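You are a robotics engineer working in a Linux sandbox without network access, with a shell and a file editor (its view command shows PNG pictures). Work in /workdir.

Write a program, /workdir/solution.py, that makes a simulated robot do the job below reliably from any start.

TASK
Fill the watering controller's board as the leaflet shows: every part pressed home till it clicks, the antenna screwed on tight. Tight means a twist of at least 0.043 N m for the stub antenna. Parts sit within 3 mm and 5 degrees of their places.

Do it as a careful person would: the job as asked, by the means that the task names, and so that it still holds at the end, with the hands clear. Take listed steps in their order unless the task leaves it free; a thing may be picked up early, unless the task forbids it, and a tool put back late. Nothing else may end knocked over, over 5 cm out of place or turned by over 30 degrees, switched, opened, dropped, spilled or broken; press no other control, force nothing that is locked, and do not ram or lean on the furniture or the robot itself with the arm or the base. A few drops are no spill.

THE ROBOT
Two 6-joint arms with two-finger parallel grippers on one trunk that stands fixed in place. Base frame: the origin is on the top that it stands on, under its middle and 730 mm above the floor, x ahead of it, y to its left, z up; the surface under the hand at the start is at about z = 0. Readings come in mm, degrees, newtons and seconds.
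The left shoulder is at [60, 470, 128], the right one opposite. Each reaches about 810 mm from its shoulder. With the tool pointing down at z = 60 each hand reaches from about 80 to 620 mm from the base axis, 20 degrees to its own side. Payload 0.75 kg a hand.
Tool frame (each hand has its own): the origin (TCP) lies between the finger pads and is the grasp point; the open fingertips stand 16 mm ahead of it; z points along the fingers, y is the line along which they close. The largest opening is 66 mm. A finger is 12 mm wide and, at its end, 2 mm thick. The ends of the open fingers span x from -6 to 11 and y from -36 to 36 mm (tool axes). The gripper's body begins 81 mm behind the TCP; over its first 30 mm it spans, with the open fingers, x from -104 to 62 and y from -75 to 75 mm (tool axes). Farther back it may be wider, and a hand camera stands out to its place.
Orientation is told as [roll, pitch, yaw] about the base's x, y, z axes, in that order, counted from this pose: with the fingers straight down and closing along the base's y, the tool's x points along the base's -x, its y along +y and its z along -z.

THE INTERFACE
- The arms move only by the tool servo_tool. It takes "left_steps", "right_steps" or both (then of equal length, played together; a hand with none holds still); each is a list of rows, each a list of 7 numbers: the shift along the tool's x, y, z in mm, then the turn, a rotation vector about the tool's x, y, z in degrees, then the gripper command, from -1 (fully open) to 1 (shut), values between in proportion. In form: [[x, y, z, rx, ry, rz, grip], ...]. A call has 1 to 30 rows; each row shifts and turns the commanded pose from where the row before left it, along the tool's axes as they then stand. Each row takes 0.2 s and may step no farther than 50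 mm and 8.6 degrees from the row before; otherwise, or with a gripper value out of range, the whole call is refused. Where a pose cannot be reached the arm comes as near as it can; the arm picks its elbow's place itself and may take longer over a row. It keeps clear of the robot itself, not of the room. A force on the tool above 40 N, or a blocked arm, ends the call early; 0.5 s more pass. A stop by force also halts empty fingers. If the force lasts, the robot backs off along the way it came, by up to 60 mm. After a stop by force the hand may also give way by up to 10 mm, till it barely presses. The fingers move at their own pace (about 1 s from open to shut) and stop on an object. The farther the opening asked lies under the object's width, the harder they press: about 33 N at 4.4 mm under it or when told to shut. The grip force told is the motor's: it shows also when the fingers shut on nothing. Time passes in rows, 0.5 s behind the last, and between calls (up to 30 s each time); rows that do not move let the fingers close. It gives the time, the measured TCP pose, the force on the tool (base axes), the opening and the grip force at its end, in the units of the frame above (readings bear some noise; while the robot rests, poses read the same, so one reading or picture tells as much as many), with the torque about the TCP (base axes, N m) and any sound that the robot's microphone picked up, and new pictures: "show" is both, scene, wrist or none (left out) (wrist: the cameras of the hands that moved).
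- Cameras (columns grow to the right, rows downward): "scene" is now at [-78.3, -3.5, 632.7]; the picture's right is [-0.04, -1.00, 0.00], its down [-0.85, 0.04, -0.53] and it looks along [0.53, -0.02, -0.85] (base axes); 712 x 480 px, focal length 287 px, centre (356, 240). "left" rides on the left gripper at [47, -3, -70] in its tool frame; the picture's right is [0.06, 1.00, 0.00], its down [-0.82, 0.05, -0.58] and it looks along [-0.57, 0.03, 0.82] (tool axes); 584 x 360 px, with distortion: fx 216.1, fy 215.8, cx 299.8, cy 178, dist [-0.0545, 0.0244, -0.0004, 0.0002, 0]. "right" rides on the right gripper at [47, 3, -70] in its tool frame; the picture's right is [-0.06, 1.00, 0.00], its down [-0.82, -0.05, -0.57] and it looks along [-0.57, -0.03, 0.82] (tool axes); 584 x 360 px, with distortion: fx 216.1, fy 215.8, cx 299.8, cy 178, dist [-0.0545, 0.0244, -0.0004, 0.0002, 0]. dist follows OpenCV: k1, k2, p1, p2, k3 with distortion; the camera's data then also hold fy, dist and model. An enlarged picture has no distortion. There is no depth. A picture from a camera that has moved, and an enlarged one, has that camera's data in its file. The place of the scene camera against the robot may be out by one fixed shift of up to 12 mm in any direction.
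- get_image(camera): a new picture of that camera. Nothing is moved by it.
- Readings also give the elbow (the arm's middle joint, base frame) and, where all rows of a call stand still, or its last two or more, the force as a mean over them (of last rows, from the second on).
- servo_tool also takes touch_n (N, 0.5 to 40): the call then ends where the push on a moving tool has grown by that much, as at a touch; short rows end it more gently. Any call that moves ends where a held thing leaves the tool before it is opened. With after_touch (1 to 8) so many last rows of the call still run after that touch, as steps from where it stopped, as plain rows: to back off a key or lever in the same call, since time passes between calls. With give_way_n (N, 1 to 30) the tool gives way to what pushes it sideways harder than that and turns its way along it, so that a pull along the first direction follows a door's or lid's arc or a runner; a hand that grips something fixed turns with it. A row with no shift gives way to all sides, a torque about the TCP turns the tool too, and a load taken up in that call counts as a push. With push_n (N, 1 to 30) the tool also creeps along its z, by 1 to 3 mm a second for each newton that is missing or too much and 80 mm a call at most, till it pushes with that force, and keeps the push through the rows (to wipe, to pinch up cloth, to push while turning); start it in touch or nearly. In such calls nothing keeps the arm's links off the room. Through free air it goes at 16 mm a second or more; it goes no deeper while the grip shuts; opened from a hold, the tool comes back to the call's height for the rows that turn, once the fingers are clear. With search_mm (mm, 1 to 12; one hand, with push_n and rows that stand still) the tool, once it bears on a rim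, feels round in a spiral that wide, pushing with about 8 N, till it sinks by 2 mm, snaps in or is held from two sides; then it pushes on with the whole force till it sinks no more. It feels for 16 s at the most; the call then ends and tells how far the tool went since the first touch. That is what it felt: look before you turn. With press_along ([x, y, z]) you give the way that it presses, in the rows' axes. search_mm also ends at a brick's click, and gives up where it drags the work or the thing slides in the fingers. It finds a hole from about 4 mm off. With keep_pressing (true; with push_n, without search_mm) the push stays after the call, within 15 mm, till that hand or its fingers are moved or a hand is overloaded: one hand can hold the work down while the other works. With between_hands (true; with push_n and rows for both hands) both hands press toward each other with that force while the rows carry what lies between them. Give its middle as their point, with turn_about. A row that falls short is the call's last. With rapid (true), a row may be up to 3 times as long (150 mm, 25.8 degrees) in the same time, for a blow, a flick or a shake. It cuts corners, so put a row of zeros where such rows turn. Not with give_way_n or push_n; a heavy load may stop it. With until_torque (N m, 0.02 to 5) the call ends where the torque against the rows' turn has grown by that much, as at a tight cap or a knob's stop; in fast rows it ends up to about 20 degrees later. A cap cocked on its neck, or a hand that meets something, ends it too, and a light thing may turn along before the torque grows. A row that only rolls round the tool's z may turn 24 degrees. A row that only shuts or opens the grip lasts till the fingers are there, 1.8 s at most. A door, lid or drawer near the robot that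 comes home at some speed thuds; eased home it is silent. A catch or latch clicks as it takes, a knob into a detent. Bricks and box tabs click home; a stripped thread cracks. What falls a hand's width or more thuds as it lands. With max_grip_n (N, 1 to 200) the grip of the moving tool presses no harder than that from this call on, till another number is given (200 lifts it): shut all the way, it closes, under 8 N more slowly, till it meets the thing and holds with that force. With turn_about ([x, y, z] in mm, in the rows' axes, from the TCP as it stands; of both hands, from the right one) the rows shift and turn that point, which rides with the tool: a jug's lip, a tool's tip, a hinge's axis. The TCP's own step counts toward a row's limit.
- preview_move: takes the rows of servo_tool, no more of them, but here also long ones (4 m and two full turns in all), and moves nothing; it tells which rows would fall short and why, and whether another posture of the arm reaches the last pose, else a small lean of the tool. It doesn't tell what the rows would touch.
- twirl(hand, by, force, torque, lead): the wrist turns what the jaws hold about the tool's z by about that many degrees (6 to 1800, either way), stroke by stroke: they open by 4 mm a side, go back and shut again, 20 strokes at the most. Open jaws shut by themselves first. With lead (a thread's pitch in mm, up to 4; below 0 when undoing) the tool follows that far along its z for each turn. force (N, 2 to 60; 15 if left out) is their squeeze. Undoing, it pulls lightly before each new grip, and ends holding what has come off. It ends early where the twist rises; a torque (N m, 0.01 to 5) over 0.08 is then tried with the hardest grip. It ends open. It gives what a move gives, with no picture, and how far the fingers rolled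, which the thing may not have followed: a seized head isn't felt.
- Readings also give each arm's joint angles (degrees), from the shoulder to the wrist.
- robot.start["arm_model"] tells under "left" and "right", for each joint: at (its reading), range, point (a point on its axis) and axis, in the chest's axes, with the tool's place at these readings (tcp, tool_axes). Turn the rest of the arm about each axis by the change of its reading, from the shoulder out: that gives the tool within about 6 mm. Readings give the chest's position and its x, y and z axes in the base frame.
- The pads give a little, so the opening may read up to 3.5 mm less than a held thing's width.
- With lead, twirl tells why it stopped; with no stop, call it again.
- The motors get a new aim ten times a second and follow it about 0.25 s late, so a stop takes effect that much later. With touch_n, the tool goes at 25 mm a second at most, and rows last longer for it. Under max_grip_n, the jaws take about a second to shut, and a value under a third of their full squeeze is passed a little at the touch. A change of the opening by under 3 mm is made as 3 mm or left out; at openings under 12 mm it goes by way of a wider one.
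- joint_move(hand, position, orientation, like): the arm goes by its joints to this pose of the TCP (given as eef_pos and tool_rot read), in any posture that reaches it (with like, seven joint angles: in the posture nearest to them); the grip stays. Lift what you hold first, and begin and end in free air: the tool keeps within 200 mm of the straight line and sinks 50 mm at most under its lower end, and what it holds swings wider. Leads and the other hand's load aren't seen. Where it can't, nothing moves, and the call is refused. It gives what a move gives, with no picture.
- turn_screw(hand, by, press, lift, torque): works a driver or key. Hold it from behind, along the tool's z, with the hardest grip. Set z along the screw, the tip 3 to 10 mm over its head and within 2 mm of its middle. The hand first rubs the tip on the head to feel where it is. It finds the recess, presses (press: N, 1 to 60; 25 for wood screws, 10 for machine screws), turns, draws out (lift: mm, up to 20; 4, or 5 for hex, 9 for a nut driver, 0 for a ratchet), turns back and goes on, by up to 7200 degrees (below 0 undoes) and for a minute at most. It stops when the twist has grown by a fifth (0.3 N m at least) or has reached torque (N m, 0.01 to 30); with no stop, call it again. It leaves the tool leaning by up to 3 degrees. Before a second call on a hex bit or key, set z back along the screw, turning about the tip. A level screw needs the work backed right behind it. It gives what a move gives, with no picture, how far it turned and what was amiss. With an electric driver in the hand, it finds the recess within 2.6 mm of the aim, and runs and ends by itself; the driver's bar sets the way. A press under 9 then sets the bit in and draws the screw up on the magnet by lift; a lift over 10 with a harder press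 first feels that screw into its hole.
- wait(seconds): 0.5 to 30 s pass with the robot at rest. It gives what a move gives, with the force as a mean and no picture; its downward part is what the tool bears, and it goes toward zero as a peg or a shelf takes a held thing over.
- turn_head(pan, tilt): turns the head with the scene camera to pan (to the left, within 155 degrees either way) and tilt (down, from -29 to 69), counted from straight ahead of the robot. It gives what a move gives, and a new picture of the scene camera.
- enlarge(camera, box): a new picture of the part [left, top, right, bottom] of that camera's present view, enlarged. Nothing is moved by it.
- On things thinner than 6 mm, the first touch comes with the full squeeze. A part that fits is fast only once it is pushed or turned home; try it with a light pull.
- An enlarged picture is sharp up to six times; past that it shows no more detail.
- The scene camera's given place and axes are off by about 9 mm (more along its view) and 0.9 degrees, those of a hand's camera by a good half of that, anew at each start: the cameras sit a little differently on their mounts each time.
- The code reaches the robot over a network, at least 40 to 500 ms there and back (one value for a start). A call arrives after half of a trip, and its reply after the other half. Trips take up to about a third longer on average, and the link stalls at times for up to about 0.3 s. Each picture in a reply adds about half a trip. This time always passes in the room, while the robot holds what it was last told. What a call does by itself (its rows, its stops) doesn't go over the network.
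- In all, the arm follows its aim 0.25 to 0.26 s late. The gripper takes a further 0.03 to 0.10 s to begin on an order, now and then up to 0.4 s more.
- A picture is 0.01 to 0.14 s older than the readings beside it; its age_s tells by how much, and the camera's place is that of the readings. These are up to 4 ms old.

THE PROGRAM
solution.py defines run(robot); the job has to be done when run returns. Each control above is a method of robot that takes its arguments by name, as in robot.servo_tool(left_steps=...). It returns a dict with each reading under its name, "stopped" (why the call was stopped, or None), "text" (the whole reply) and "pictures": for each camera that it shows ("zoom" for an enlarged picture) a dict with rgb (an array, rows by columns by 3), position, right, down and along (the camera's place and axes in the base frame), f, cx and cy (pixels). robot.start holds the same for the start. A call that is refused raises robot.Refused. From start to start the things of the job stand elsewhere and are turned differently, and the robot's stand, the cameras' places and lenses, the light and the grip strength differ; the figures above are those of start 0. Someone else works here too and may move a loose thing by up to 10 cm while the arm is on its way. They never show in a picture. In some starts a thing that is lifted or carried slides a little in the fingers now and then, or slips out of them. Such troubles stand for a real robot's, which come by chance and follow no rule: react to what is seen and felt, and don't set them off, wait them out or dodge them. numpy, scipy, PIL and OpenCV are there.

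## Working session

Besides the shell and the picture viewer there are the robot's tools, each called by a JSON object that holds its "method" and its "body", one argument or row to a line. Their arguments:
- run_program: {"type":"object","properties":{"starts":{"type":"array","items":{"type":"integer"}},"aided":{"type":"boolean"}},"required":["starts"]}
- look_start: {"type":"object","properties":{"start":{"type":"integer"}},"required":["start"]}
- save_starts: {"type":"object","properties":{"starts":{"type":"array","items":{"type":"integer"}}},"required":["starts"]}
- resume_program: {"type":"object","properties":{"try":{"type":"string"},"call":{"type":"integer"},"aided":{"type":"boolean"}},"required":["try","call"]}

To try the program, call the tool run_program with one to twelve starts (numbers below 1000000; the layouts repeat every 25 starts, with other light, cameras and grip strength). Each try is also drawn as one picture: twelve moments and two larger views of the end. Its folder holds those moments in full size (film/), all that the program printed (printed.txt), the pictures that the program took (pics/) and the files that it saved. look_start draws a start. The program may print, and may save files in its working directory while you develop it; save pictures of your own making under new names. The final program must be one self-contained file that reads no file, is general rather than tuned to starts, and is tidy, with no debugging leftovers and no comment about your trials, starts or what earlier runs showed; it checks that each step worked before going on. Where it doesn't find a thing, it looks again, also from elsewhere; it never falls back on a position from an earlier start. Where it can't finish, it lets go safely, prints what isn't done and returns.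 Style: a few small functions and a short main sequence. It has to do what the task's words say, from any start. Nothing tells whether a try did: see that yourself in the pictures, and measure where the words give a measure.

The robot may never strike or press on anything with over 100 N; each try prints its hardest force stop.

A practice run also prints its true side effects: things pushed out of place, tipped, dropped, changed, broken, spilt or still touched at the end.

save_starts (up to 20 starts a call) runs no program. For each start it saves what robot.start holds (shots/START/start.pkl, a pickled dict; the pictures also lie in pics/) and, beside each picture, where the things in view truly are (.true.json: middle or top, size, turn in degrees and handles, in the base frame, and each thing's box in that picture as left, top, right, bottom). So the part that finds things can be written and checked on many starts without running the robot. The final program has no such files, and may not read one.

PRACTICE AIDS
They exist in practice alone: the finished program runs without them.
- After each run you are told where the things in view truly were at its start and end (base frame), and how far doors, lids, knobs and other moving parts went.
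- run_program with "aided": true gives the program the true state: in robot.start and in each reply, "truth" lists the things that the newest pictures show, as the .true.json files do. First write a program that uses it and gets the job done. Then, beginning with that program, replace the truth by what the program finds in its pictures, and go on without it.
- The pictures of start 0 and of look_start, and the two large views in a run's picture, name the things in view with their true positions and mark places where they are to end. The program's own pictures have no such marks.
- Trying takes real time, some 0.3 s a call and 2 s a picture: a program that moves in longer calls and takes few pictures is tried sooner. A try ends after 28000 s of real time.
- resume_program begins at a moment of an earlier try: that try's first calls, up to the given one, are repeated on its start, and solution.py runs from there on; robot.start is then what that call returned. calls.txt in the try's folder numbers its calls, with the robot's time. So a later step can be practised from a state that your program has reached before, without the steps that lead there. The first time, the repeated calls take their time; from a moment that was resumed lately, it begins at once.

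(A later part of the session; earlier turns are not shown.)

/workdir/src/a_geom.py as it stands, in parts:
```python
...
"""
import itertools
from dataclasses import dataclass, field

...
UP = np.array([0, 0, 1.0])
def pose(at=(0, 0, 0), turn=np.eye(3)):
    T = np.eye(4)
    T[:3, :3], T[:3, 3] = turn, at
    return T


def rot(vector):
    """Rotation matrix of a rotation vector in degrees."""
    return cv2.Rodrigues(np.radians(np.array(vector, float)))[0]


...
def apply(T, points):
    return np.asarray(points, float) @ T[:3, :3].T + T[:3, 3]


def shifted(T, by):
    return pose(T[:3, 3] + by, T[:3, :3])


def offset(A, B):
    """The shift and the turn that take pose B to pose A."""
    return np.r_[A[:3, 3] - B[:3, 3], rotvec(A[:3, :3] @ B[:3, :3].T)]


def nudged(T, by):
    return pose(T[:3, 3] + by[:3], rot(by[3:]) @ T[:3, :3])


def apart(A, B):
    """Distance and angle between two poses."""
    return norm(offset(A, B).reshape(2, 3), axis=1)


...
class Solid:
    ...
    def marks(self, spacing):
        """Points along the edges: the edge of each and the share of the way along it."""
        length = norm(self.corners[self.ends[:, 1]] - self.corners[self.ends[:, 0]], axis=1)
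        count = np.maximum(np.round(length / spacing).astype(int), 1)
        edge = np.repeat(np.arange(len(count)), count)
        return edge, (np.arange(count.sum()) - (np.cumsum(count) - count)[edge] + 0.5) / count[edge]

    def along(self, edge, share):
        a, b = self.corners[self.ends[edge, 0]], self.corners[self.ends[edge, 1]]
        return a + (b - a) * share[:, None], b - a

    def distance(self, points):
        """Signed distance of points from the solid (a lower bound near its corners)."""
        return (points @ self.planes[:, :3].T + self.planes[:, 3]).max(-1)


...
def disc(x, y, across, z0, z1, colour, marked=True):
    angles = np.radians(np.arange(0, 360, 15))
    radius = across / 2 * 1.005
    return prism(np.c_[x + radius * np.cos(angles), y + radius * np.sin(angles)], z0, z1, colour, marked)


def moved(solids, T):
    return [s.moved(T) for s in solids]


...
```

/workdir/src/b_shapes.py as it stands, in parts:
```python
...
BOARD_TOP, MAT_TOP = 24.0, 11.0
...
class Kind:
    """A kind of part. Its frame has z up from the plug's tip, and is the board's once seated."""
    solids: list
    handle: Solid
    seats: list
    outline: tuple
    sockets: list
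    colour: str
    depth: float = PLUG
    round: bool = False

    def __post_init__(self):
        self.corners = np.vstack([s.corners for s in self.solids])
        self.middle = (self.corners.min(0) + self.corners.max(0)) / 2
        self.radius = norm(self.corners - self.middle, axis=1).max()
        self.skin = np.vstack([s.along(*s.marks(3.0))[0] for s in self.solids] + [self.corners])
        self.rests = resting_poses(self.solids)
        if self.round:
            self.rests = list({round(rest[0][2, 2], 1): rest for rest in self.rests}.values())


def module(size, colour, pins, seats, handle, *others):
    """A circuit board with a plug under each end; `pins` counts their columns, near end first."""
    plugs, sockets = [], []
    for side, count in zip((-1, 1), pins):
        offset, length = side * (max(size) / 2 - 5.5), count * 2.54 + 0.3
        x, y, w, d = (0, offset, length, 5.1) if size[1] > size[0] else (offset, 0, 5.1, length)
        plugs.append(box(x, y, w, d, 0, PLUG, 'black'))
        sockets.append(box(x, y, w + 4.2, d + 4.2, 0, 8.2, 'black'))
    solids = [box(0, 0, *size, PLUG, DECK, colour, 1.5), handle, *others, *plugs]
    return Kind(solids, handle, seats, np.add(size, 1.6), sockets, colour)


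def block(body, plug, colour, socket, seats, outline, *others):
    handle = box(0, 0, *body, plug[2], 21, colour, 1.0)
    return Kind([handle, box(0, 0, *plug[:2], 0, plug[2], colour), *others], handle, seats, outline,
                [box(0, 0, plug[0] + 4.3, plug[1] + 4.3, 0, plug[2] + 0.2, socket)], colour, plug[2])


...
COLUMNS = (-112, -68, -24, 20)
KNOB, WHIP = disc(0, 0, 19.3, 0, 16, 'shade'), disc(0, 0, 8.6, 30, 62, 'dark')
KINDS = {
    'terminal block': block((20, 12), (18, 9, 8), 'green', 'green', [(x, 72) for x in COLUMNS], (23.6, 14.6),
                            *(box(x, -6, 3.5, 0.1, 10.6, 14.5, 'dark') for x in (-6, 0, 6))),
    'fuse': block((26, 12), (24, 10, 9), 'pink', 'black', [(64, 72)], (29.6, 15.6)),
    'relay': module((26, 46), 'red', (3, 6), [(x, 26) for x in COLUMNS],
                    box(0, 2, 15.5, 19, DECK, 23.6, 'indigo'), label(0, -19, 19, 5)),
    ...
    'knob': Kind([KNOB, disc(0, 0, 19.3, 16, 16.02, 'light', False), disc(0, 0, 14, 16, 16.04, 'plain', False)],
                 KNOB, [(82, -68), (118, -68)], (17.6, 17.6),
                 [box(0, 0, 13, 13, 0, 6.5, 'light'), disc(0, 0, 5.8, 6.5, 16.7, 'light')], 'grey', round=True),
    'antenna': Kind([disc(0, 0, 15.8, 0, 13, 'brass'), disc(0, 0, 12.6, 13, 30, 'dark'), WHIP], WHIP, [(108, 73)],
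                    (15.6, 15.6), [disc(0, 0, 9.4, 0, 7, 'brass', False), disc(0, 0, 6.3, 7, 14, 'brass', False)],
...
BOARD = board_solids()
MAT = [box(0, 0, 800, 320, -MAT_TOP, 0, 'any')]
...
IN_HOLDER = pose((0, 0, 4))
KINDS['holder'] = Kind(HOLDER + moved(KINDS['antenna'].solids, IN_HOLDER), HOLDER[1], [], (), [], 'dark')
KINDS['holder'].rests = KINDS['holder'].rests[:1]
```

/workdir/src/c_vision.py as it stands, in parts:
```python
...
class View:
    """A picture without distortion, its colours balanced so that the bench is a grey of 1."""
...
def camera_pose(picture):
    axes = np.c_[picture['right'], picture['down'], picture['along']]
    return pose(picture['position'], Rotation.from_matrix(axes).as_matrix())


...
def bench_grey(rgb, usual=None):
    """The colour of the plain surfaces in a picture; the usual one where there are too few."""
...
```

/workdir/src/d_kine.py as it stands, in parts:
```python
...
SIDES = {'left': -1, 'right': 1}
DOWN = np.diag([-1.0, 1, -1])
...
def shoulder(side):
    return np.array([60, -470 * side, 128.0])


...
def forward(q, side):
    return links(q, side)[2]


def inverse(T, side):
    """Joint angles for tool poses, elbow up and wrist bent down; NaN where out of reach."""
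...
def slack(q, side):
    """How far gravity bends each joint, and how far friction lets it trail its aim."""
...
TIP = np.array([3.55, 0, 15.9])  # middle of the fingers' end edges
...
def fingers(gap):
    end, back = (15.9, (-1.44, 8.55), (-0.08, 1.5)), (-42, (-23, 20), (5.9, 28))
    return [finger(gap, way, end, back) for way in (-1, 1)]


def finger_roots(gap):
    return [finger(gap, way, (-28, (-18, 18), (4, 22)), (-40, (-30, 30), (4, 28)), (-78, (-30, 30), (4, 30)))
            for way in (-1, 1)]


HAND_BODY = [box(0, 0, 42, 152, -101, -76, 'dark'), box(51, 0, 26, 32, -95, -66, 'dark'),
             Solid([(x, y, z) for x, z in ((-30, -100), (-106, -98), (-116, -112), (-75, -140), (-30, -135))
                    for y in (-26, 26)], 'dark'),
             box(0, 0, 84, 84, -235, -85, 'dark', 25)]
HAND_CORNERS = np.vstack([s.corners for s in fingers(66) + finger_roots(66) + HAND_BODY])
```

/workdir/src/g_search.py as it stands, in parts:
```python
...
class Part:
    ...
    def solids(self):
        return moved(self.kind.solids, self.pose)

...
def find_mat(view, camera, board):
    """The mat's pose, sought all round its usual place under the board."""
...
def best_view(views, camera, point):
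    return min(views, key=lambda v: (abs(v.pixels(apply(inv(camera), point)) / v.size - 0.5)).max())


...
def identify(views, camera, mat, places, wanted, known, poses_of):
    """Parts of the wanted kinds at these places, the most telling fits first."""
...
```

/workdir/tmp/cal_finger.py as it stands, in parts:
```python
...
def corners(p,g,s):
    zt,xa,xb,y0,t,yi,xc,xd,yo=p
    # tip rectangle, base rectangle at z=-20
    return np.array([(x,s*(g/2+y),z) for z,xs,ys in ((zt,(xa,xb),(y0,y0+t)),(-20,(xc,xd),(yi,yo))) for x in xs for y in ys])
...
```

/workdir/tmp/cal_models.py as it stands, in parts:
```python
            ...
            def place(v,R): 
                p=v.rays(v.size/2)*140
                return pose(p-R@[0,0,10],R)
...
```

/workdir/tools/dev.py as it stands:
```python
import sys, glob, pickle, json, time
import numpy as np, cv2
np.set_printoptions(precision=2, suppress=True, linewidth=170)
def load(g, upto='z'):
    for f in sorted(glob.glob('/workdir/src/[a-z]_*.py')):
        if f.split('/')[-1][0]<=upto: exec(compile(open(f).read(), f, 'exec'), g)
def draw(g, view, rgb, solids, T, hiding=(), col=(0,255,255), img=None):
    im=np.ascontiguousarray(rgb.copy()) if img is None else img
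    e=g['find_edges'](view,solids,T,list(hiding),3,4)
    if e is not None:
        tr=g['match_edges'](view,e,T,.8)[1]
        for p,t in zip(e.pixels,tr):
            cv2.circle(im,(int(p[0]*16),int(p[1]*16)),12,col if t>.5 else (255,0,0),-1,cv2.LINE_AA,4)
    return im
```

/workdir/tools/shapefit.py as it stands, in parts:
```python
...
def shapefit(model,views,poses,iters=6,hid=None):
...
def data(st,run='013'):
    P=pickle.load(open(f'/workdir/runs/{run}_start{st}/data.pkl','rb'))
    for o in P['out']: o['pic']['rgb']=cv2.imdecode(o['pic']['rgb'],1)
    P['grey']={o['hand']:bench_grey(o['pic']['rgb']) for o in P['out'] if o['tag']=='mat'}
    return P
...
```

```bash
cd /workdir
cat > src/h_plan.py <<'E'


# ---------------------------------------------------------------- planning grips

SLACK = 13.0  # how much wider than a part the fingers open
STANDOFF = 38.0  # from how far the hand looks at a part before it takes it


def robot_feet():
    plates = [disc(*shoulder(side)[:2], across, 0, top, 'dark') for side in SIDES.values()
              for across, top in ((230, 25), (150, 130))]
    return plates + [disc(0, 0, 110, 0, 25, 'dark'), disc(-10, 0, 80, 0, 700, 'dark')]


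class Terrain:
    """The height of everything on the bench. What stands behind the mat counts as a steep slope."""
    CELL, CORNER, SIZE = 2.0, np.array([-200, -750]), (550, 750)

    def __init__(self, mat, solids):
        self.places = np.dstack(np.meshgrid(*map(np.arange, self.SIZE), indexing='ij')) * self.CELL + self.CORNER
        heights = np.zeros(self.SIZE, np.float32)
        for s in sorted(moved(MAT, mat) + robot_feet() + solids, key=lambda s: s.corners[:, 2].max()):
            outline = cv2.convexHull(np.int32(self.cells(s.corners)[:, ::-1]))
            cv2.fillConvexPoly(heights, outline, float(s.corners[:, 2].max()))
        behind = (self.places - mat[:2, 3]) @ mat[:2, 1] - 160
        self.heights = np.maximum(heights, np.float32(np.minimum(1.6 * behind, 260)))
        self.widened = {by: cv2.dilate(self.heights, cv2.getStructuringElement(cv2.MORPH_ELLIPSE, (by + 1, by + 1)))
                        for by in (2, 10, 24)}

    def cells(self, points):
        return np.clip(np.round((points[..., :2] - self.CORNER) / self.CELL).astype(int), 0, np.array(self.SIZE) - 1)

    def clearance(self, points, by):
        """The least height of each set of points over whatever lies within `by` mm of them."""
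        cells = self.cells(points)
        return (points[..., 2] - self.widened[by][cells[..., 0], cells[..., 1]]).min(-1)

    def free_spot(self, near):
        """The middle of a level, empty patch close to a place."""
        flat = cv2.morphologyEx(self.heights, cv2.MORPH_GRADIENT, np.ones((3, 3))) < 0.5
        room = cv2.distanceTransform(np.uint8(flat), cv2.DIST_L2, 5) * self.CELL
        worth = np.minimum(room, 45) + 0.3 * np.minimum(room, 90) - 0.2 * norm(self.places - near[:2], axis=2)
        best = np.unravel_index(np.where((self.heights < MAT_TOP + 1) & (self.places[..., 0] > 90), worth, -999).argmax(),
                                self.SIZE)
        return np.r_[self.places[best], self.heights[best]]


def finger_points(width):
    """Points on the fingers, both shut on that width and opened for it."""
    return np.vstack([FINGER_POINTS + [0, gap / 2, 0] * np.sign(FINGER_POINTS[:, 1:2] + 1e-6)
                      for gap in (width, width + SLACK)])


@dataclass
class Grip:
    pose: np.ndarray  # of the tool in the part's frame
    width: float
    cost: float
    firm: bool  # good for pressing the part home


@functools.cache
def grips(name):
    """All ways to take a part by two opposite faces with the fingers clear of the rest of it."""
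    kind, found = KINDS[name], []
    for solid, turn in itertools.product(kind.holds, range(0, 360, 30 if kind.round else 90)):
        closing = rot([0, 0, turn])[:, 1]
        width = np.ptp(solid.corners @ closing)
        others = [s for s in kind.solids if s is not solid and s.marked and not kind.round]
        for lean in range(-180, 180, 10 if width < 66 - SLACK else 360) if width < 66 - SLACK else ():
            way = rot(closing * lean) @ -UP
            R = np.c_[np.cross(closing, way), closing, way]
            taken = 0
            for depth in (4, 2.5, 1.2, 0, -1.2, -2.5):
                G = pose(solid.middle + depth * way - R @ (TIP * [not kind.round or lean != 0, 1, 1]), R)
                points = apply(G, finger_points(width))
                if taken < 4 and all(s.distance(points).min() > 1.4 for s in others):
                    firm = solid is kind.handle and abs(lean) <= (0 if kind.round else 50)
                    found.append(Grip(G, width, 0.2 * (4 - depth) + (solid is not kind.handle), firm))
                    taken += 1
    return found


def grip_costs(arms, terrain, name, P):
    """For each arm and grip, how awkward it is with the part at this pose; infinite if it won't do."""
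    options = grips(name)
    costs = np.full((len(arms), len(options)), np.inf)
    T = P @ np.array([grip.pose for grip in options])
    rows = np.flatnonzero(T[:, 2, 2] < -0.45)
    T = T[rows]
    back, lifted = T @ pose(-STANDOFF * UP), pose(STANDOFF * UP) @ T
    strain = np.array([np.max([arm.strain(way) for way in (T, back, lifted)], axis=0) for arm in arms])
    for row, tool, effort in zip(rows, T, strain.T):
        if np.isfinite(effort).any():
            costs[:, row] = effort + hand_cost(terrain, tool, options[row].width)
    return costs


def hand_cost(terrain, T, width):
    """Grows with the hand's lean and its nearness to other things; infinite where it would touch."""
    body = terrain.clearance(apply(T, BODY_POINTS), 10) - 4
    if body < 0:
        return np.inf
    tips = terrain.clearance(apply(T, finger_points(width)), 2) - 1
    return np.inf if tips < 0 else 3 * (1 + T[2, 2]) + 1.5 * np.exp(-tips) + 1.5 * np.exp(-body / 6)


@dataclass
class Move:
    arm: Arm
    grip: Grip
    target: np.ndarray
    final: bool


def resting_places(terrain, part):
    """Poses in which a part could be put down for a new grip, each with the risk that it tips."""
    anchors = [part.middle, (150, 0), (300, 260), (300, -260)]
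    spots = {tuple(terrain.free_spot(np.array(anchor, float))) for anchor in anchors}
    for spot, (rest, margin), turn in itertools.product(sorted(spots), part.kind.rests, range(0, 360, 30)):
        if margin > 7:
            T = pose(turn=rot([0, 0, turn])) @ rest
            yield shifted(T, spot - apply(T, part.kind.middle) * [1, 1, 0]), 30 / margin


def plan(arms, terrain, part, goals, shunned):
    """The first move on the easiest way to a goal, by way of the bench if one grip won't do."""
    options = grips(part.name)
    taking = grip_costs(arms, terrain, part.name, part.pose) + [2 * grip.cost for grip in options]
    for a, arm in enumerate(arms):
        for n, grip in enumerate(options):
            taking[a, n] += shunned(arm, grip)
    seating = np.array([2 * grip_costs(arms, terrain, part.name, goal) for goal in goals])
    seating[..., [not grip.firm for grip in options]] = np.inf
    targets, onward = list(goals), seating
    if (taking + seating).min() > 12:
        places, risks = zip(*resting_places(terrain, part))
        placing = np.array([grip_costs(arms, terrain, part.name, place) for place in places])
        targets += places
        for _ in range(3):
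            holding = onward.min(0) + [2 * grip.cost for grip in options]
            lying = (placing + holding).min((1, 2)) + risks + 5
            onward = np.concatenate([seating, placing + lying[:, None, None]])
    total = taking + onward
    if not np.isfinite(total.min()):
        raise Trouble(f'no way to get the {part.name} to its place')
    target, a, n = np.unravel_index(total.argmin(), total.shape)
    move = Move(arms[a], options[n], targets[target], target < len(goals))
    move.cost = total.min()
    return move
E
python - <<'E'
s=open('/workdir/src/a_geom.py').read()
s=s.replace("import itertools\n","import functools\nimport itertools\n")
s=s.replace("def moved(solids, T):","""def edge_points(solids, spacing):
    return np.vstack([s.along(*s.marks(spacing))[0] for s in solids] + [s.corners for s in solids])


def moved(solids, T):""")
open('/workdir/src/a_geom.py','w').write(s)
s=open('/workdir/src/b_shapes.py').read()
s=s.replace("np.vstack([s.along(*s.marks(3.0))[0] for s in self.solids] + [self.corners])","edge_points(self.solids, 4)")
s=s.replace("    handle: Solid\n","    holds: list  # the solids that may be gripped, first the one by which it is pressed home\n")
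s=s.replace("        self.corners = np.vstack([s.corners for s in self.solids])\n        self.middle = (self","        self.handle, self.corners = self.holds[0], np.vstack([s.corners for s in self.solids])\n        self.middle = (self")
s=s.replace("return Kind(solids, handle, seats,","return Kind(solids, [handle, solids[0]], seats,").replace("*others], handle, seats, outline,","*others], [handle], seats, outline,")
s=s.replace("                 KNOB, [(82","                 [KNOB], [(82").replace("HOLDER[1], [], ()","HOLDER, [], ()")
s=s.replace("WHIP = disc(0, 0, 19.3, 0, 16, 'shade'), disc(0, 0, 8.6, 30, 62, 'dark')","SLEEVE = disc(0, 0, 19.3, 0, 16, 'shade'), disc(0, 0, 12.6, 13, 30, 'dark')")
s=s.replace("disc(0, 0, 12.6, 13, 30, 'dark'), WHIP], WHIP, [(108, 73)],","SLEEVE, disc(0, 0, 8.6, 30, 62, 'dark')], [SLEEVE], [(108, 73)],")
open('/workdir/src/b_shapes.py','w').write(s)
s=open('/workdir/src/d_kine.py').read()
s=s[:s.index("HAND_CORNERS")]+'''FINGER_POINTS = edge_points(fingers(0.2), 5)
BODY_POINTS = edge_points(HAND_BODY[:3] + finger_roots(30), 18)
BODY_POINTS = np.vstack([BODY_POINTS, edge_points(HAND_BODY[3:], 40)])
'''
open('/workdir/src/d_kine.py','w').write(s)
s=open('/workdir/src/h_plan.py').read()
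s=s.replace("for lean in range(-180, 180, 10 if width < 66 - SLACK else 360) if width < 66 - SLACK else ():","for lean in range(-180, 180, 10) if width < 66 - SLACK else ():")
open('/workdir/src/h_plan.py','w').write(s)
E
cat > src/e_robot.py <<'E'


# ---------------------------------------------------------------- the robot

class Trouble(Exception):
    """A step did not go as planned."""


class Rig:
    """The link to the robot, with its newest readings."""

    def __init__(self, robot):
        self.robot, self.readings, self.clicks = robot, dict(robot.start), 0
        self.lenses = dict(robot.start['pictures'])
        self.greys = {camera: bench_grey(picture['rgb']) for camera, picture in self.lenses.items()}

    def call(self, name, **arguments):
        try:
            reply = getattr(self.robot, name)(**arguments)
        except self.robot.Refused as refusal:
            raise Trouble(f'{name} was refused: {refusal}')
        self.readings.update(reply)
        self.clicks += sum('snap' in line or 'click' in line for line in reply['text'].split('\n') if 'heard' in line)
        return reply

    def zoom(self, camera, point, focal):
        """An enlarged view around a point in the camera's frame, with about that focal length."""
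        lens = self.lenses[camera]
        size = np.array(lens['rgb'].shape[1::-1])
        half = size / 2 * min(lens['f'] / focal, 1)
        middle = np.clip([lens['cx'], lens['cy']] + lens['f'] * point[:2] / point[2], half, size - half)
        reply = self.call('enlarge', camera=camera, box=[*map(float, np.r_[middle - half, middle + half])])
        return View(reply['pictures']['zoom'], self.greys[camera])


class Arm:
    """One arm. Poses are true ones in the world; joint angles are as the motors read them."""
    LOW, HIGH = np.array([-30, -60, 20, -120, 15, -171]), np.array([150, 66, 165, 120, 121, 171])

    def __init__(self, rig, hand):
        self.rig, self.hand, self.side = rig, hand, SIDES[hand]
        self.base, self.zero = np.eye(4), np.zeros(6)
        self.local = np.eye(4)  # correction from what the hand's camera saw where it now is
        self.mount = inv(self.read_pose) @ camera_pose(rig.lenses[hand])
        self.aim, self.trail, self.grip = None, np.zeros(6), -1.0
        self.parked, self.load = False, np.zeros((0, 3))

    def reading(self, name):
        return self.rig.readings[f'{self.hand}_{name}']

    @property
    def read_pose(self):
        turn = Rotation.from_euler('xyz', self.reading('tool_rot'), degrees=True).as_matrix()
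        return pose(self.reading('eef_pos'), turn @ DOWN)

    @property
    def q(self):
        q, coarse = inverse(self.read_pose, self.side), np.delete(self.reading('joint angles'), 2)
        return q if (abs(q - coarse) < 2).all() else coarse

    @property
    def tool(self):
        return self.tool_at(self.q)

    @property
    def camera(self):
        return self.tool @ self.mount

    def tool_at(self, q):
        return self.local @ self.base @ forward(q + self.zero, self.side)

    def joints(self, T):
        return inverse(inv(self.local @ self.base) @ T, self.side) - self.zero

    def strain(self, T):
        """How near poses come to the joints' limits or to a stretched arm; infinite beyond."""
        q = self.joints(T)
        room = np.nan_to_num(np.minimum(q - self.LOW, self.HIGH - q), nan=-1).min(-1)
        return np.where(room > 0, 3 * np.exp(-abs(room) / 9), np.inf)

    def look(self, point, focal):
        return self.rig.zoom(self.hand, apply(inv(self.camera), point), focal)

    def own_fingers(self):
        """The fingers in the camera's frame."""
        gap = self.reading('finger_gap')
        return moved(fingers(gap + 1) + finger_roots(gap), inv(self.mount))

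    def jump(self, q):
        """Go by the joints, through free air."""
        sag, band = slack(q, self.side)
        self.trail = np.clip((q - self.q) / band / 2, -1, 1)
        aim = q - sag + band * self.trail
        T = forward(aim, self.side)
        angles = Rotation.from_matrix(T[:3, :3] @ DOWN).as_euler('xyz', degrees=True)
        self.aim, self.parked = None, False
        reply = self.rig.call('joint_move', hand=self.hand, position=T[:3, 3].tolist(),
                              orientation=angles.tolist(), like=np.insert(aim, 2, 0).tolist())
        if reply['stopped']:
            raise Trouble(reply['stopped'])
        self.aim = aim

    def servo(self, steps, **options):
        """Play steps of the tool (shift and turn) with the present grip."""
        rows = [[*map(float, step), self.grip] for step in steps]
        aim, self.aim, self.parked = self.aim, None, False
        for first in range(0, len(rows), 30):
            reply = self.rig.call('servo_tool', **{f'{self.hand}_steps': rows[first:first + 30]}, **options)
            if reply['stopped']:
                raise Trouble(reply['stopped'])
        self.aim = aim

    def follow(self, path):
        """Lead the joints along a path, aiming off by what they will sag and trail."""
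        q = self.q
        sag, band = slack(q, self.side)
        surplus = 0 if self.aim is None else self.aim - (q - sag + band * self.trail)
        aim, steps = q - sag + band * self.trail + surplus, []
        for target in path:
            sag, band = slack(target, self.side)
            way = np.clip((target - q) / 0.12, -1, 1) ** 3
            self.trail = self.trail * (1 - abs(way)) + way
            surplus = surplus * np.exp(-(np.abs(target - q).max() / 3) ** 2)
            q, last, aim = target, aim, target - sag + band * self.trail + surplus
            steps += steps_between(forward(last, self.side), forward(aim, self.side))
        self.servo(steps + [np.zeros(6)])
        self.aim = aim if self.aim is not None and abs(self.q - q).max() < 4 else None

    def lead(self, by):
        """Move the joints' aims on by these angles, as for a push."""
        aim = self.q if self.aim is None else self.aim
        self.servo(steps_between(forward(aim, self.side), forward(aim + by, self.side)) + [np.zeros(6)])
        self.aim = None if self.aim is None else aim + by

    def glide(self, T, pace=20):
        """Go the straight way to a pose, `pace` mm in each row."""
        start = self.tool
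        count = int(max(apart(start, T) / (pace, 6))) + 1
        path = self.joints(np.array([nudged(start, offset(T, start) * k / count) for k in range(1, count + 1)]))
        if not ((path > self.LOW - 6) & (path < self.HIGH + 3)).all():
            raise Trouble('the way leads out of reach')
        self.follow(path)

    def raised(self, q, terrain):
        """The posture lifted from the shoulder till the hand and its load are well over everything."""
        points = np.vstack([BODY_POINTS, finger_points(self.reading('finger_gap')), self.load])
        for _ in range(4):
            T = self.tool_at(q)
            rise = max(15 - terrain.clearance(apply(T, points), 24), 58 - apply(T, points)[:, 2].min(), 0)
            q = q - np.eye(6)[1] * np.degrees(min(rise, 60) / norm(T[:2, 3] - shoulder(self.side)[:2]))
        return q

    def travel(self, end, terrain):
        """Go up, across, and down to another posture."""
        def leg(a, b, pace):
            count = int(max(*apart(self.tool_at(a), self.tool_at(b)) / (pace, 7.5), abs(b - a).max() / 7.5)) + 1
            return list(np.linspace(a, b, count + 1)[1:])

        high = self.raised(self.q, terrain), self.raised(end, terrain)
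        if self.aim is None:
            self.follow(leg(self.q, high[0], 25))
            self.jump(self.raised(high[0] - np.eye(6)[1] * 4, terrain))
        across = [self.raised(q, terrain) for q in leg(*high, 38)]
        self.follow(leg(self.q, high[0], 25) + across + leg(high[1], end, 20))

    def miss(self, T):
        """How far the fingertips are from where this pose has them."""
        return apply(self.tool, TIP) - apply(T, TIP)

    def set_gap(self, gap):
        self.grip = float(np.clip(1 - gap / 33, -1, 1))
        self.servo([np.zeros(6)])


def steps_between(A, B):
    """Equal steps from one pose to another, each short enough for one row."""
    length, angle = apart(A, B)
    count = int(max(length / 48, angle / 8.4)) + 1
    poses = [nudged(A, offset(B, A) * k / count) for k in range(count + 1)]
    return [offset(inv(a) @ b, np.eye(4)) for a, b in zip(poses, poses[1:])]
E
cat > tmp/t_plan.py <<'E'
import sys; sys.path.insert(0,'tools')
from dev import *
load(globals(),'h'); exec(open('tools/shapefit.py').read())
print(len(FINGER_POINTS),len(BODY_POINTS))
t=time.time(); print({n:len(grips(n)) for n in KINDS if n!='holder'},time.time()-t)
print({n:[(round(float(np.degrees(np.arccos(r[2,2])))),round(m)) for r,m in k.rests if m>7] for n,k in KINDS.items()})
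def mkarm(h):
    a=object.__new__(Arm); a.hand=h;a.side=SIDES[h];a.base=np.eye(4);a.local=np.eye(4);a.zero=np.zeros(6); return a
arms=[mkarm(h) for h in SIDES]
for st in map(int,sys.argv[1].split(',')):
    P=data(st); cam=P['scene']; board=P['board']
    try: mat,parts=pickle.load(open(f'tmp/parts{st}.pkl','rb'))
    except FileNotFoundError:
        LEFT={}; g=P['greys']['scene']; mat=find_mat(View(P['whole'],g),cam,board); views=[View(o['pic'],g) for o in P['out'][:6]]
        places=[p for v in views for p in spots(v,cam,mat,board) if best_view(views,cam,p) is v]
        parts=[(p.name,p.pose) for p in identify(views,cam,mat,places,[n for n,k in KINDS.items() for _ in k.seats if n!='antenna']+['holder'],[],lying_poses)]
        pickle.dump((mat,parts),open(f'tmp/parts{st}.pkl','wb'))
    parts=[Part(*p) for p in parts]; todo=list(parts); print('START',st); t=time.time()
    for name,k in KINDS.items():
        if name=='antenna': continue
        for seat in k.seats:
            S=board@pose((*seat,7*k.round)); part=min([p for p in todo if p.name==name],key=lambda p:-p.middle[1]); todo.remove(part)
            ter=Terrain(mat,moved([s for s in BOARD if s.colour!='line'],board)+[s for p in parts if p is not part for s in p.solids]); out=''
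            for i in range(5):
                try: m=plan(arms,ter,part,[S@pose(turn=rot([0,0,a])) for a in range(0,360 if k.round else 1,90)],lambda a,g:0)
                except Trouble as e: out+=' FAIL'; break
                ln=lambda P:round(np.degrees(np.arccos(-(P@m.grip.pose)[2,2])))
                out+=f' [{m.arm.hand[0]} w{m.grip.width:.0f} {ln(part.pose)}>{ln(m.target)} c{m.cost:.0f}]'; part.pose=m.target
                if m.final: break
            print(name[:4]+out,end=';')
    print(round(time.time()-t),'s')
E
export OMP_NUM_THREADS=1 OPENBLAS_NUM_THREADS=1; time (python tmp/t_plan.py 0,12 > tmp/o1 2>&1 & python tmp/t_plan.py 13,23 > tmp/o2 2>&1; wait); cat tmp/o1; tail -n +4 tmp/o2
```

```text
/workdir/tmp/t_plan.py:27: RuntimeWarning: invalid value encountered in arccos
  ln=lambda P:round(np.degrees(np.arccos(-(P@m.grip.pose)[2,2])))
180 345
{'terminal block': 220, 'fuse': 364, 'relay': 832, 'wireless board': 696, 'power module': 665, 'soil board': 716, 'clock board': 650, 'main controller': 360, 'alarm': 576, 'display': 664, 'knob': 1728, 'antenna': 1728} 1.3378686904907227
{'terminal block': [(0, 21), (90, 19), (90, 8), (90, 30), (90, 19), (180, 32)], 'fuse': [(0, 24), (90, 9), (90, 20), (90, 20), (90, 9), (180, 31)], 'relay': [(0, 26), (57, 12), (57, 12), (70, 9), (70, 8), (111, 34), (111, 34), (129, 9), (180, 36)], 'wireless board': [(0, 24), (38, 14), (38, 14), (70, 8), (119, 10), (119, 10), (180, 49)], 'power module': [(0, 31), (70, 10), (70, 8), (104, 9), (107, 29), (107, 29), (180, 36)], 'soil board': [(0, 31), (61, 14), (61, 14), (70, 8), (70, 15), (124, 28), (124, 16), (124, 28), (153, 14), (180, 12)], 'clock board': [(0, 27), (41, 13), (41, 13), (70, 11), (70, 12), (180, 48)], 'main controller': [(0, 49), (180, 52)], 'alarm': [(0, 12), (49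, 14), (70, 11), (70, 12), (97, 12), (124, 13), (180, 38)], 'display': [(0, 36), (70, 7), (70, 9), (180, 67)], 'knob': [(0, 50), (90, 7), (180, 50)], 'antenna': [(0, 19), (94, 7)], 'holder': [(0, 63)]}
START 0
Traceback (most recent call last):
  File "/workdir/tmp/t_plan.py", line 28, in <module>
    out+=f' [{m.arm.hand[0]} w{m.grip.width:.0f} {ln(part.pose)}>{ln(m.target)} c{m.cost:.0f}]'; part.pose=m.target
                                                                  ~~^^^^^^^^^^
  File "/workdir/tmp/t_plan.py", line 27, in <lambda>
    ln=lambda P:round(np.degrees(np.arccos(-(P@m.grip.pose)[2,2])))
                ~~~~~^^^^^^^^^^^^^^^^^^^^^^^^^^^^^^^^^^^^^^^^^^^^^^
ValueError: cannot convert float NaN to integer
{'terminal block': 220, 'fuse': 364, 'relay': 832, 'wireless board': 696, 'power module': 665, 'soil board': 716, 'clock board': 650, 'main controller': 360, 'alarm': 576, 'display': 664, 'knob': 1728, 'antenna': 1728} 1.3453960418701172
{'terminal block': [(0, 21), (90, 19), (90, 8), (90, 30), (90, 19), (180, 32)], 'fuse': [(0, 24), (90, 9), (90, 20), (90, 20), (90, 9), (180, 31)], 'relay': [(0, 26), (57, 12), (57, 12), (70, 9), (70, 8), (111, 34), (111, 34), (129, 9), (180, 36)], 'wireless board': [(0, 24), (38, 14), (38, 14), (70, 8), (119, 10), (119, 10), (180, 49)], 'power module': [(0, 31), (70, 10), (70, 8), (104, 9), (107, 29), (107, 29), (180, 36)], 'soil board': [(0, 31), (61, 14), (61, 14), (70, 8), (70, 15), (124, 28), (124, 16), (124, 28), (153, 14), (180, 12)], 'clock board': [(0, 27), (41, 13), (41, 13), (70, 11), (70, 12), (180, 48)], 'main controller': [(0, 49), (180, 52)], 'alarm': [(0, 12), (49, 14), (70, 11), (70, 12), (97, 12), (124, 13), (180, 38)], 'display': [(0, 36), (70, 7), (70, 9), (180, 67)], 'knob': [(0, 50), (90, 7), (180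, 50)], 'antenna': [(0, 19), (94, 7)], 'holder': [(0, 63)]}
START 13
term [l w20 40>50 c14] [l w20 0>0 c1];term [r w20 20>20 c25] [r w20 40>50 c13] [r w20 20>20 c3];term [r w20 10>10 c23] [r w20 40>50 c12] [r w20 10>10 c2];term [r w20 40>50 c12] [r w20 0>0 c1];fuse [r w26 40>50 c8];rela [l w16 10>10 c1];rela [l w19 41>13 c11] [l w19 47>10 c2];rela [l w19 10>10 c1];rela [r w16 0>0 c1];wire [r w17 1>0 c1];powe [r w16 10>10 c1];soil [l w10 1>0 c4];cloc [l w23 0>0 c1];main [l w20 1>0 c1];alar [r w15 1>0 c1];disp [r w27 1>0 c1];knob [l w19 35>50 c9] [r w19 0>0 c0];knob [r w19 30>30 c8] [r w19 0>0 c0];21 s
START 23
Traceback (most recent call last):
  File "/workdir/tmp/t_plan.py", line 28, in <module>
    out+=f' [{m.arm.hand[0]} w{m.grip.width:.0f} {ln(part.pose)}>{ln(m.target)} c{m.cost:.0f}]'; part.pose=m.target
                                                                  ~~^^^^^^^^^^
  File "/workdir/tmp/t_plan.py", line 27, in <lambda>
    ln=lambda P:round(np.degrees(np.arccos(-(P@m.grip.pose)[2,2])))
                ~~~~~^^^^^^^^^^^^^^^^^^^^^^^^^^^^^^^^^^^^^^^^^^^^^^
ValueError: cannot convert float NaN to integer
real	2m28.410s
user	3m28.064s
sys	0m0.550s
```

```bash
cd /workdir && sed -i 's/np.arccos(-(P@m.grip.pose)\[2,2\])/np.arccos(min(1,-(P@m.grip.pose)[2,2]))/; /^print(/d; s/^t=time.time(); print.*//' tmp/t_plan.py; export OMP_NUM_THREADS=1 OPENBLAS_NUM_THREADS=1; time (python tmp/t_plan.py 0,12 > tmp/o1 2>&1 & python tmp/t_plan.py 23,18 > tmp/o2 2>&1; wait); cat tmp/o1 tmp/o2
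```

```text
START 0
term [l w20 11>10 c23] [l w20 40>50 c12] [l w20 0>0 c1];term [r w20 40>50 c14] [r w20 10>10 c2];term [r w20 10>10 c25] [r w20 40>50 c12] [r w20 0>0 c1];term [r w20 29>30 c26] [r w20 40>50 c12] [r w20 0>0 c1];fuse [r w26 40>50 c7];rela [l w46 41>29 c19] [l w19 61>50 c8];rela [l w16 10>10 c1];rela [l w19 9>10 c1];rela [r w19 10>10 c1];wire [r w17 1>0 c1];powe [r w16 1>0 c0];soil [l w10 11>10 c2];cloc [l w23 31>10 c3];main [l w20 0>0 c1];alar [r w15 1>0 c1];disp [r w27 8>0 c1];knob [r w19 1>0 c0];knob [r w19 0>0 c0];15 s
START 12
term [l w20 20>20 c23] [l w20 40>50 c12] [l w20 0>0 c1];term [r w20 40>40 c27] [l w20 30>60 c13] [l w20 0>0 c1];term [r w20 10>10 c23] [r w20 40>50 c13] [l w20 10>10 c2];term [r w20 40>50 c13] [r w20 0>0 c1];fuse [r w26 20>20 c17] [r w26 50>40 c6];rela [l w16 0>0 c0];rela [l w16 1>0 c0];rela [l w16 9>10 c1];rela [l w19 10>10 c1];wire [r w48 31>31 c25] [r w48 49>33 c14] [r w22 38>0 c2];powe [r w16 0>0 c0];soil [l w10 1>0 c1];cloc [l w23 41>0 c4];main [l w20 1>0 c1];alar [r w15 1>0 c1];disp [r w27 1>0 c1];knob [r w19 2>0 c0];knob [r w19 1>0 c0];17 s
START 23
term [l w20 30>60 c13] [l w20 0>0 c1];term [l w20 40>40 c26] [l w20 40>50 c12] [l w20 10>10 c2];term [r w20 10>10 c23] [r w20 40>50 c12] [r w20 0>0 c1];term [r w20 40>50 c9];fuse [r w26 30>60 c13] [r w12 0>0 c1];rela [l w16 7>10 c1];rela [l w16 0>0 c1];rela [l w19 10>10 c1];rela [l w16 30>30 c4];wire [r w17 0>0 c1];powe [r w16 1>0 c0];soil [l w34 14>49 c23] [l w10 31>30 c10] [r w10 0>0 c1];cloc [l w23 0>0 c1];main [l w20 1>0 c2];alar [r w15 1>0 c1];disp [r w27 1>0 c1];knob FAIL;knob [r w19 1>0 c1];23 s
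START 18
term [l w20 40>50 c9];term [r w20 40>50 c14] [r w20 10>10 c2];term [r w20 10>10 c24] [r w20 40>50 c12] [r w20 0>0 c1];term [r w20 40>50 c9];fuse [r w26 40>50 c9];rela [l w19 24>10 c1];rela [l w16 0>0 c1];rela [l w16 0>0 c0];rela [l w16 10>10 c1];wire [r w22 37>0 c2];powe [r w16 1>0 c0];soil [l w10 11>50 c12] [l w10 0>0 c1];cloc [l w23 0>0 c1];main [l w20 1>0 c1];alar [r w15 1>0 c1];disp [r w27 9>0 c1];knob [r w19 11>10 c7] [r w19 0>0 c0];knob [r w19 51>41 c24] [r w19 41>50 c10] [r w19 0>0 c0];20 s
real	1m27.930s
user	2m52.190s
sys	0m0.435s
```

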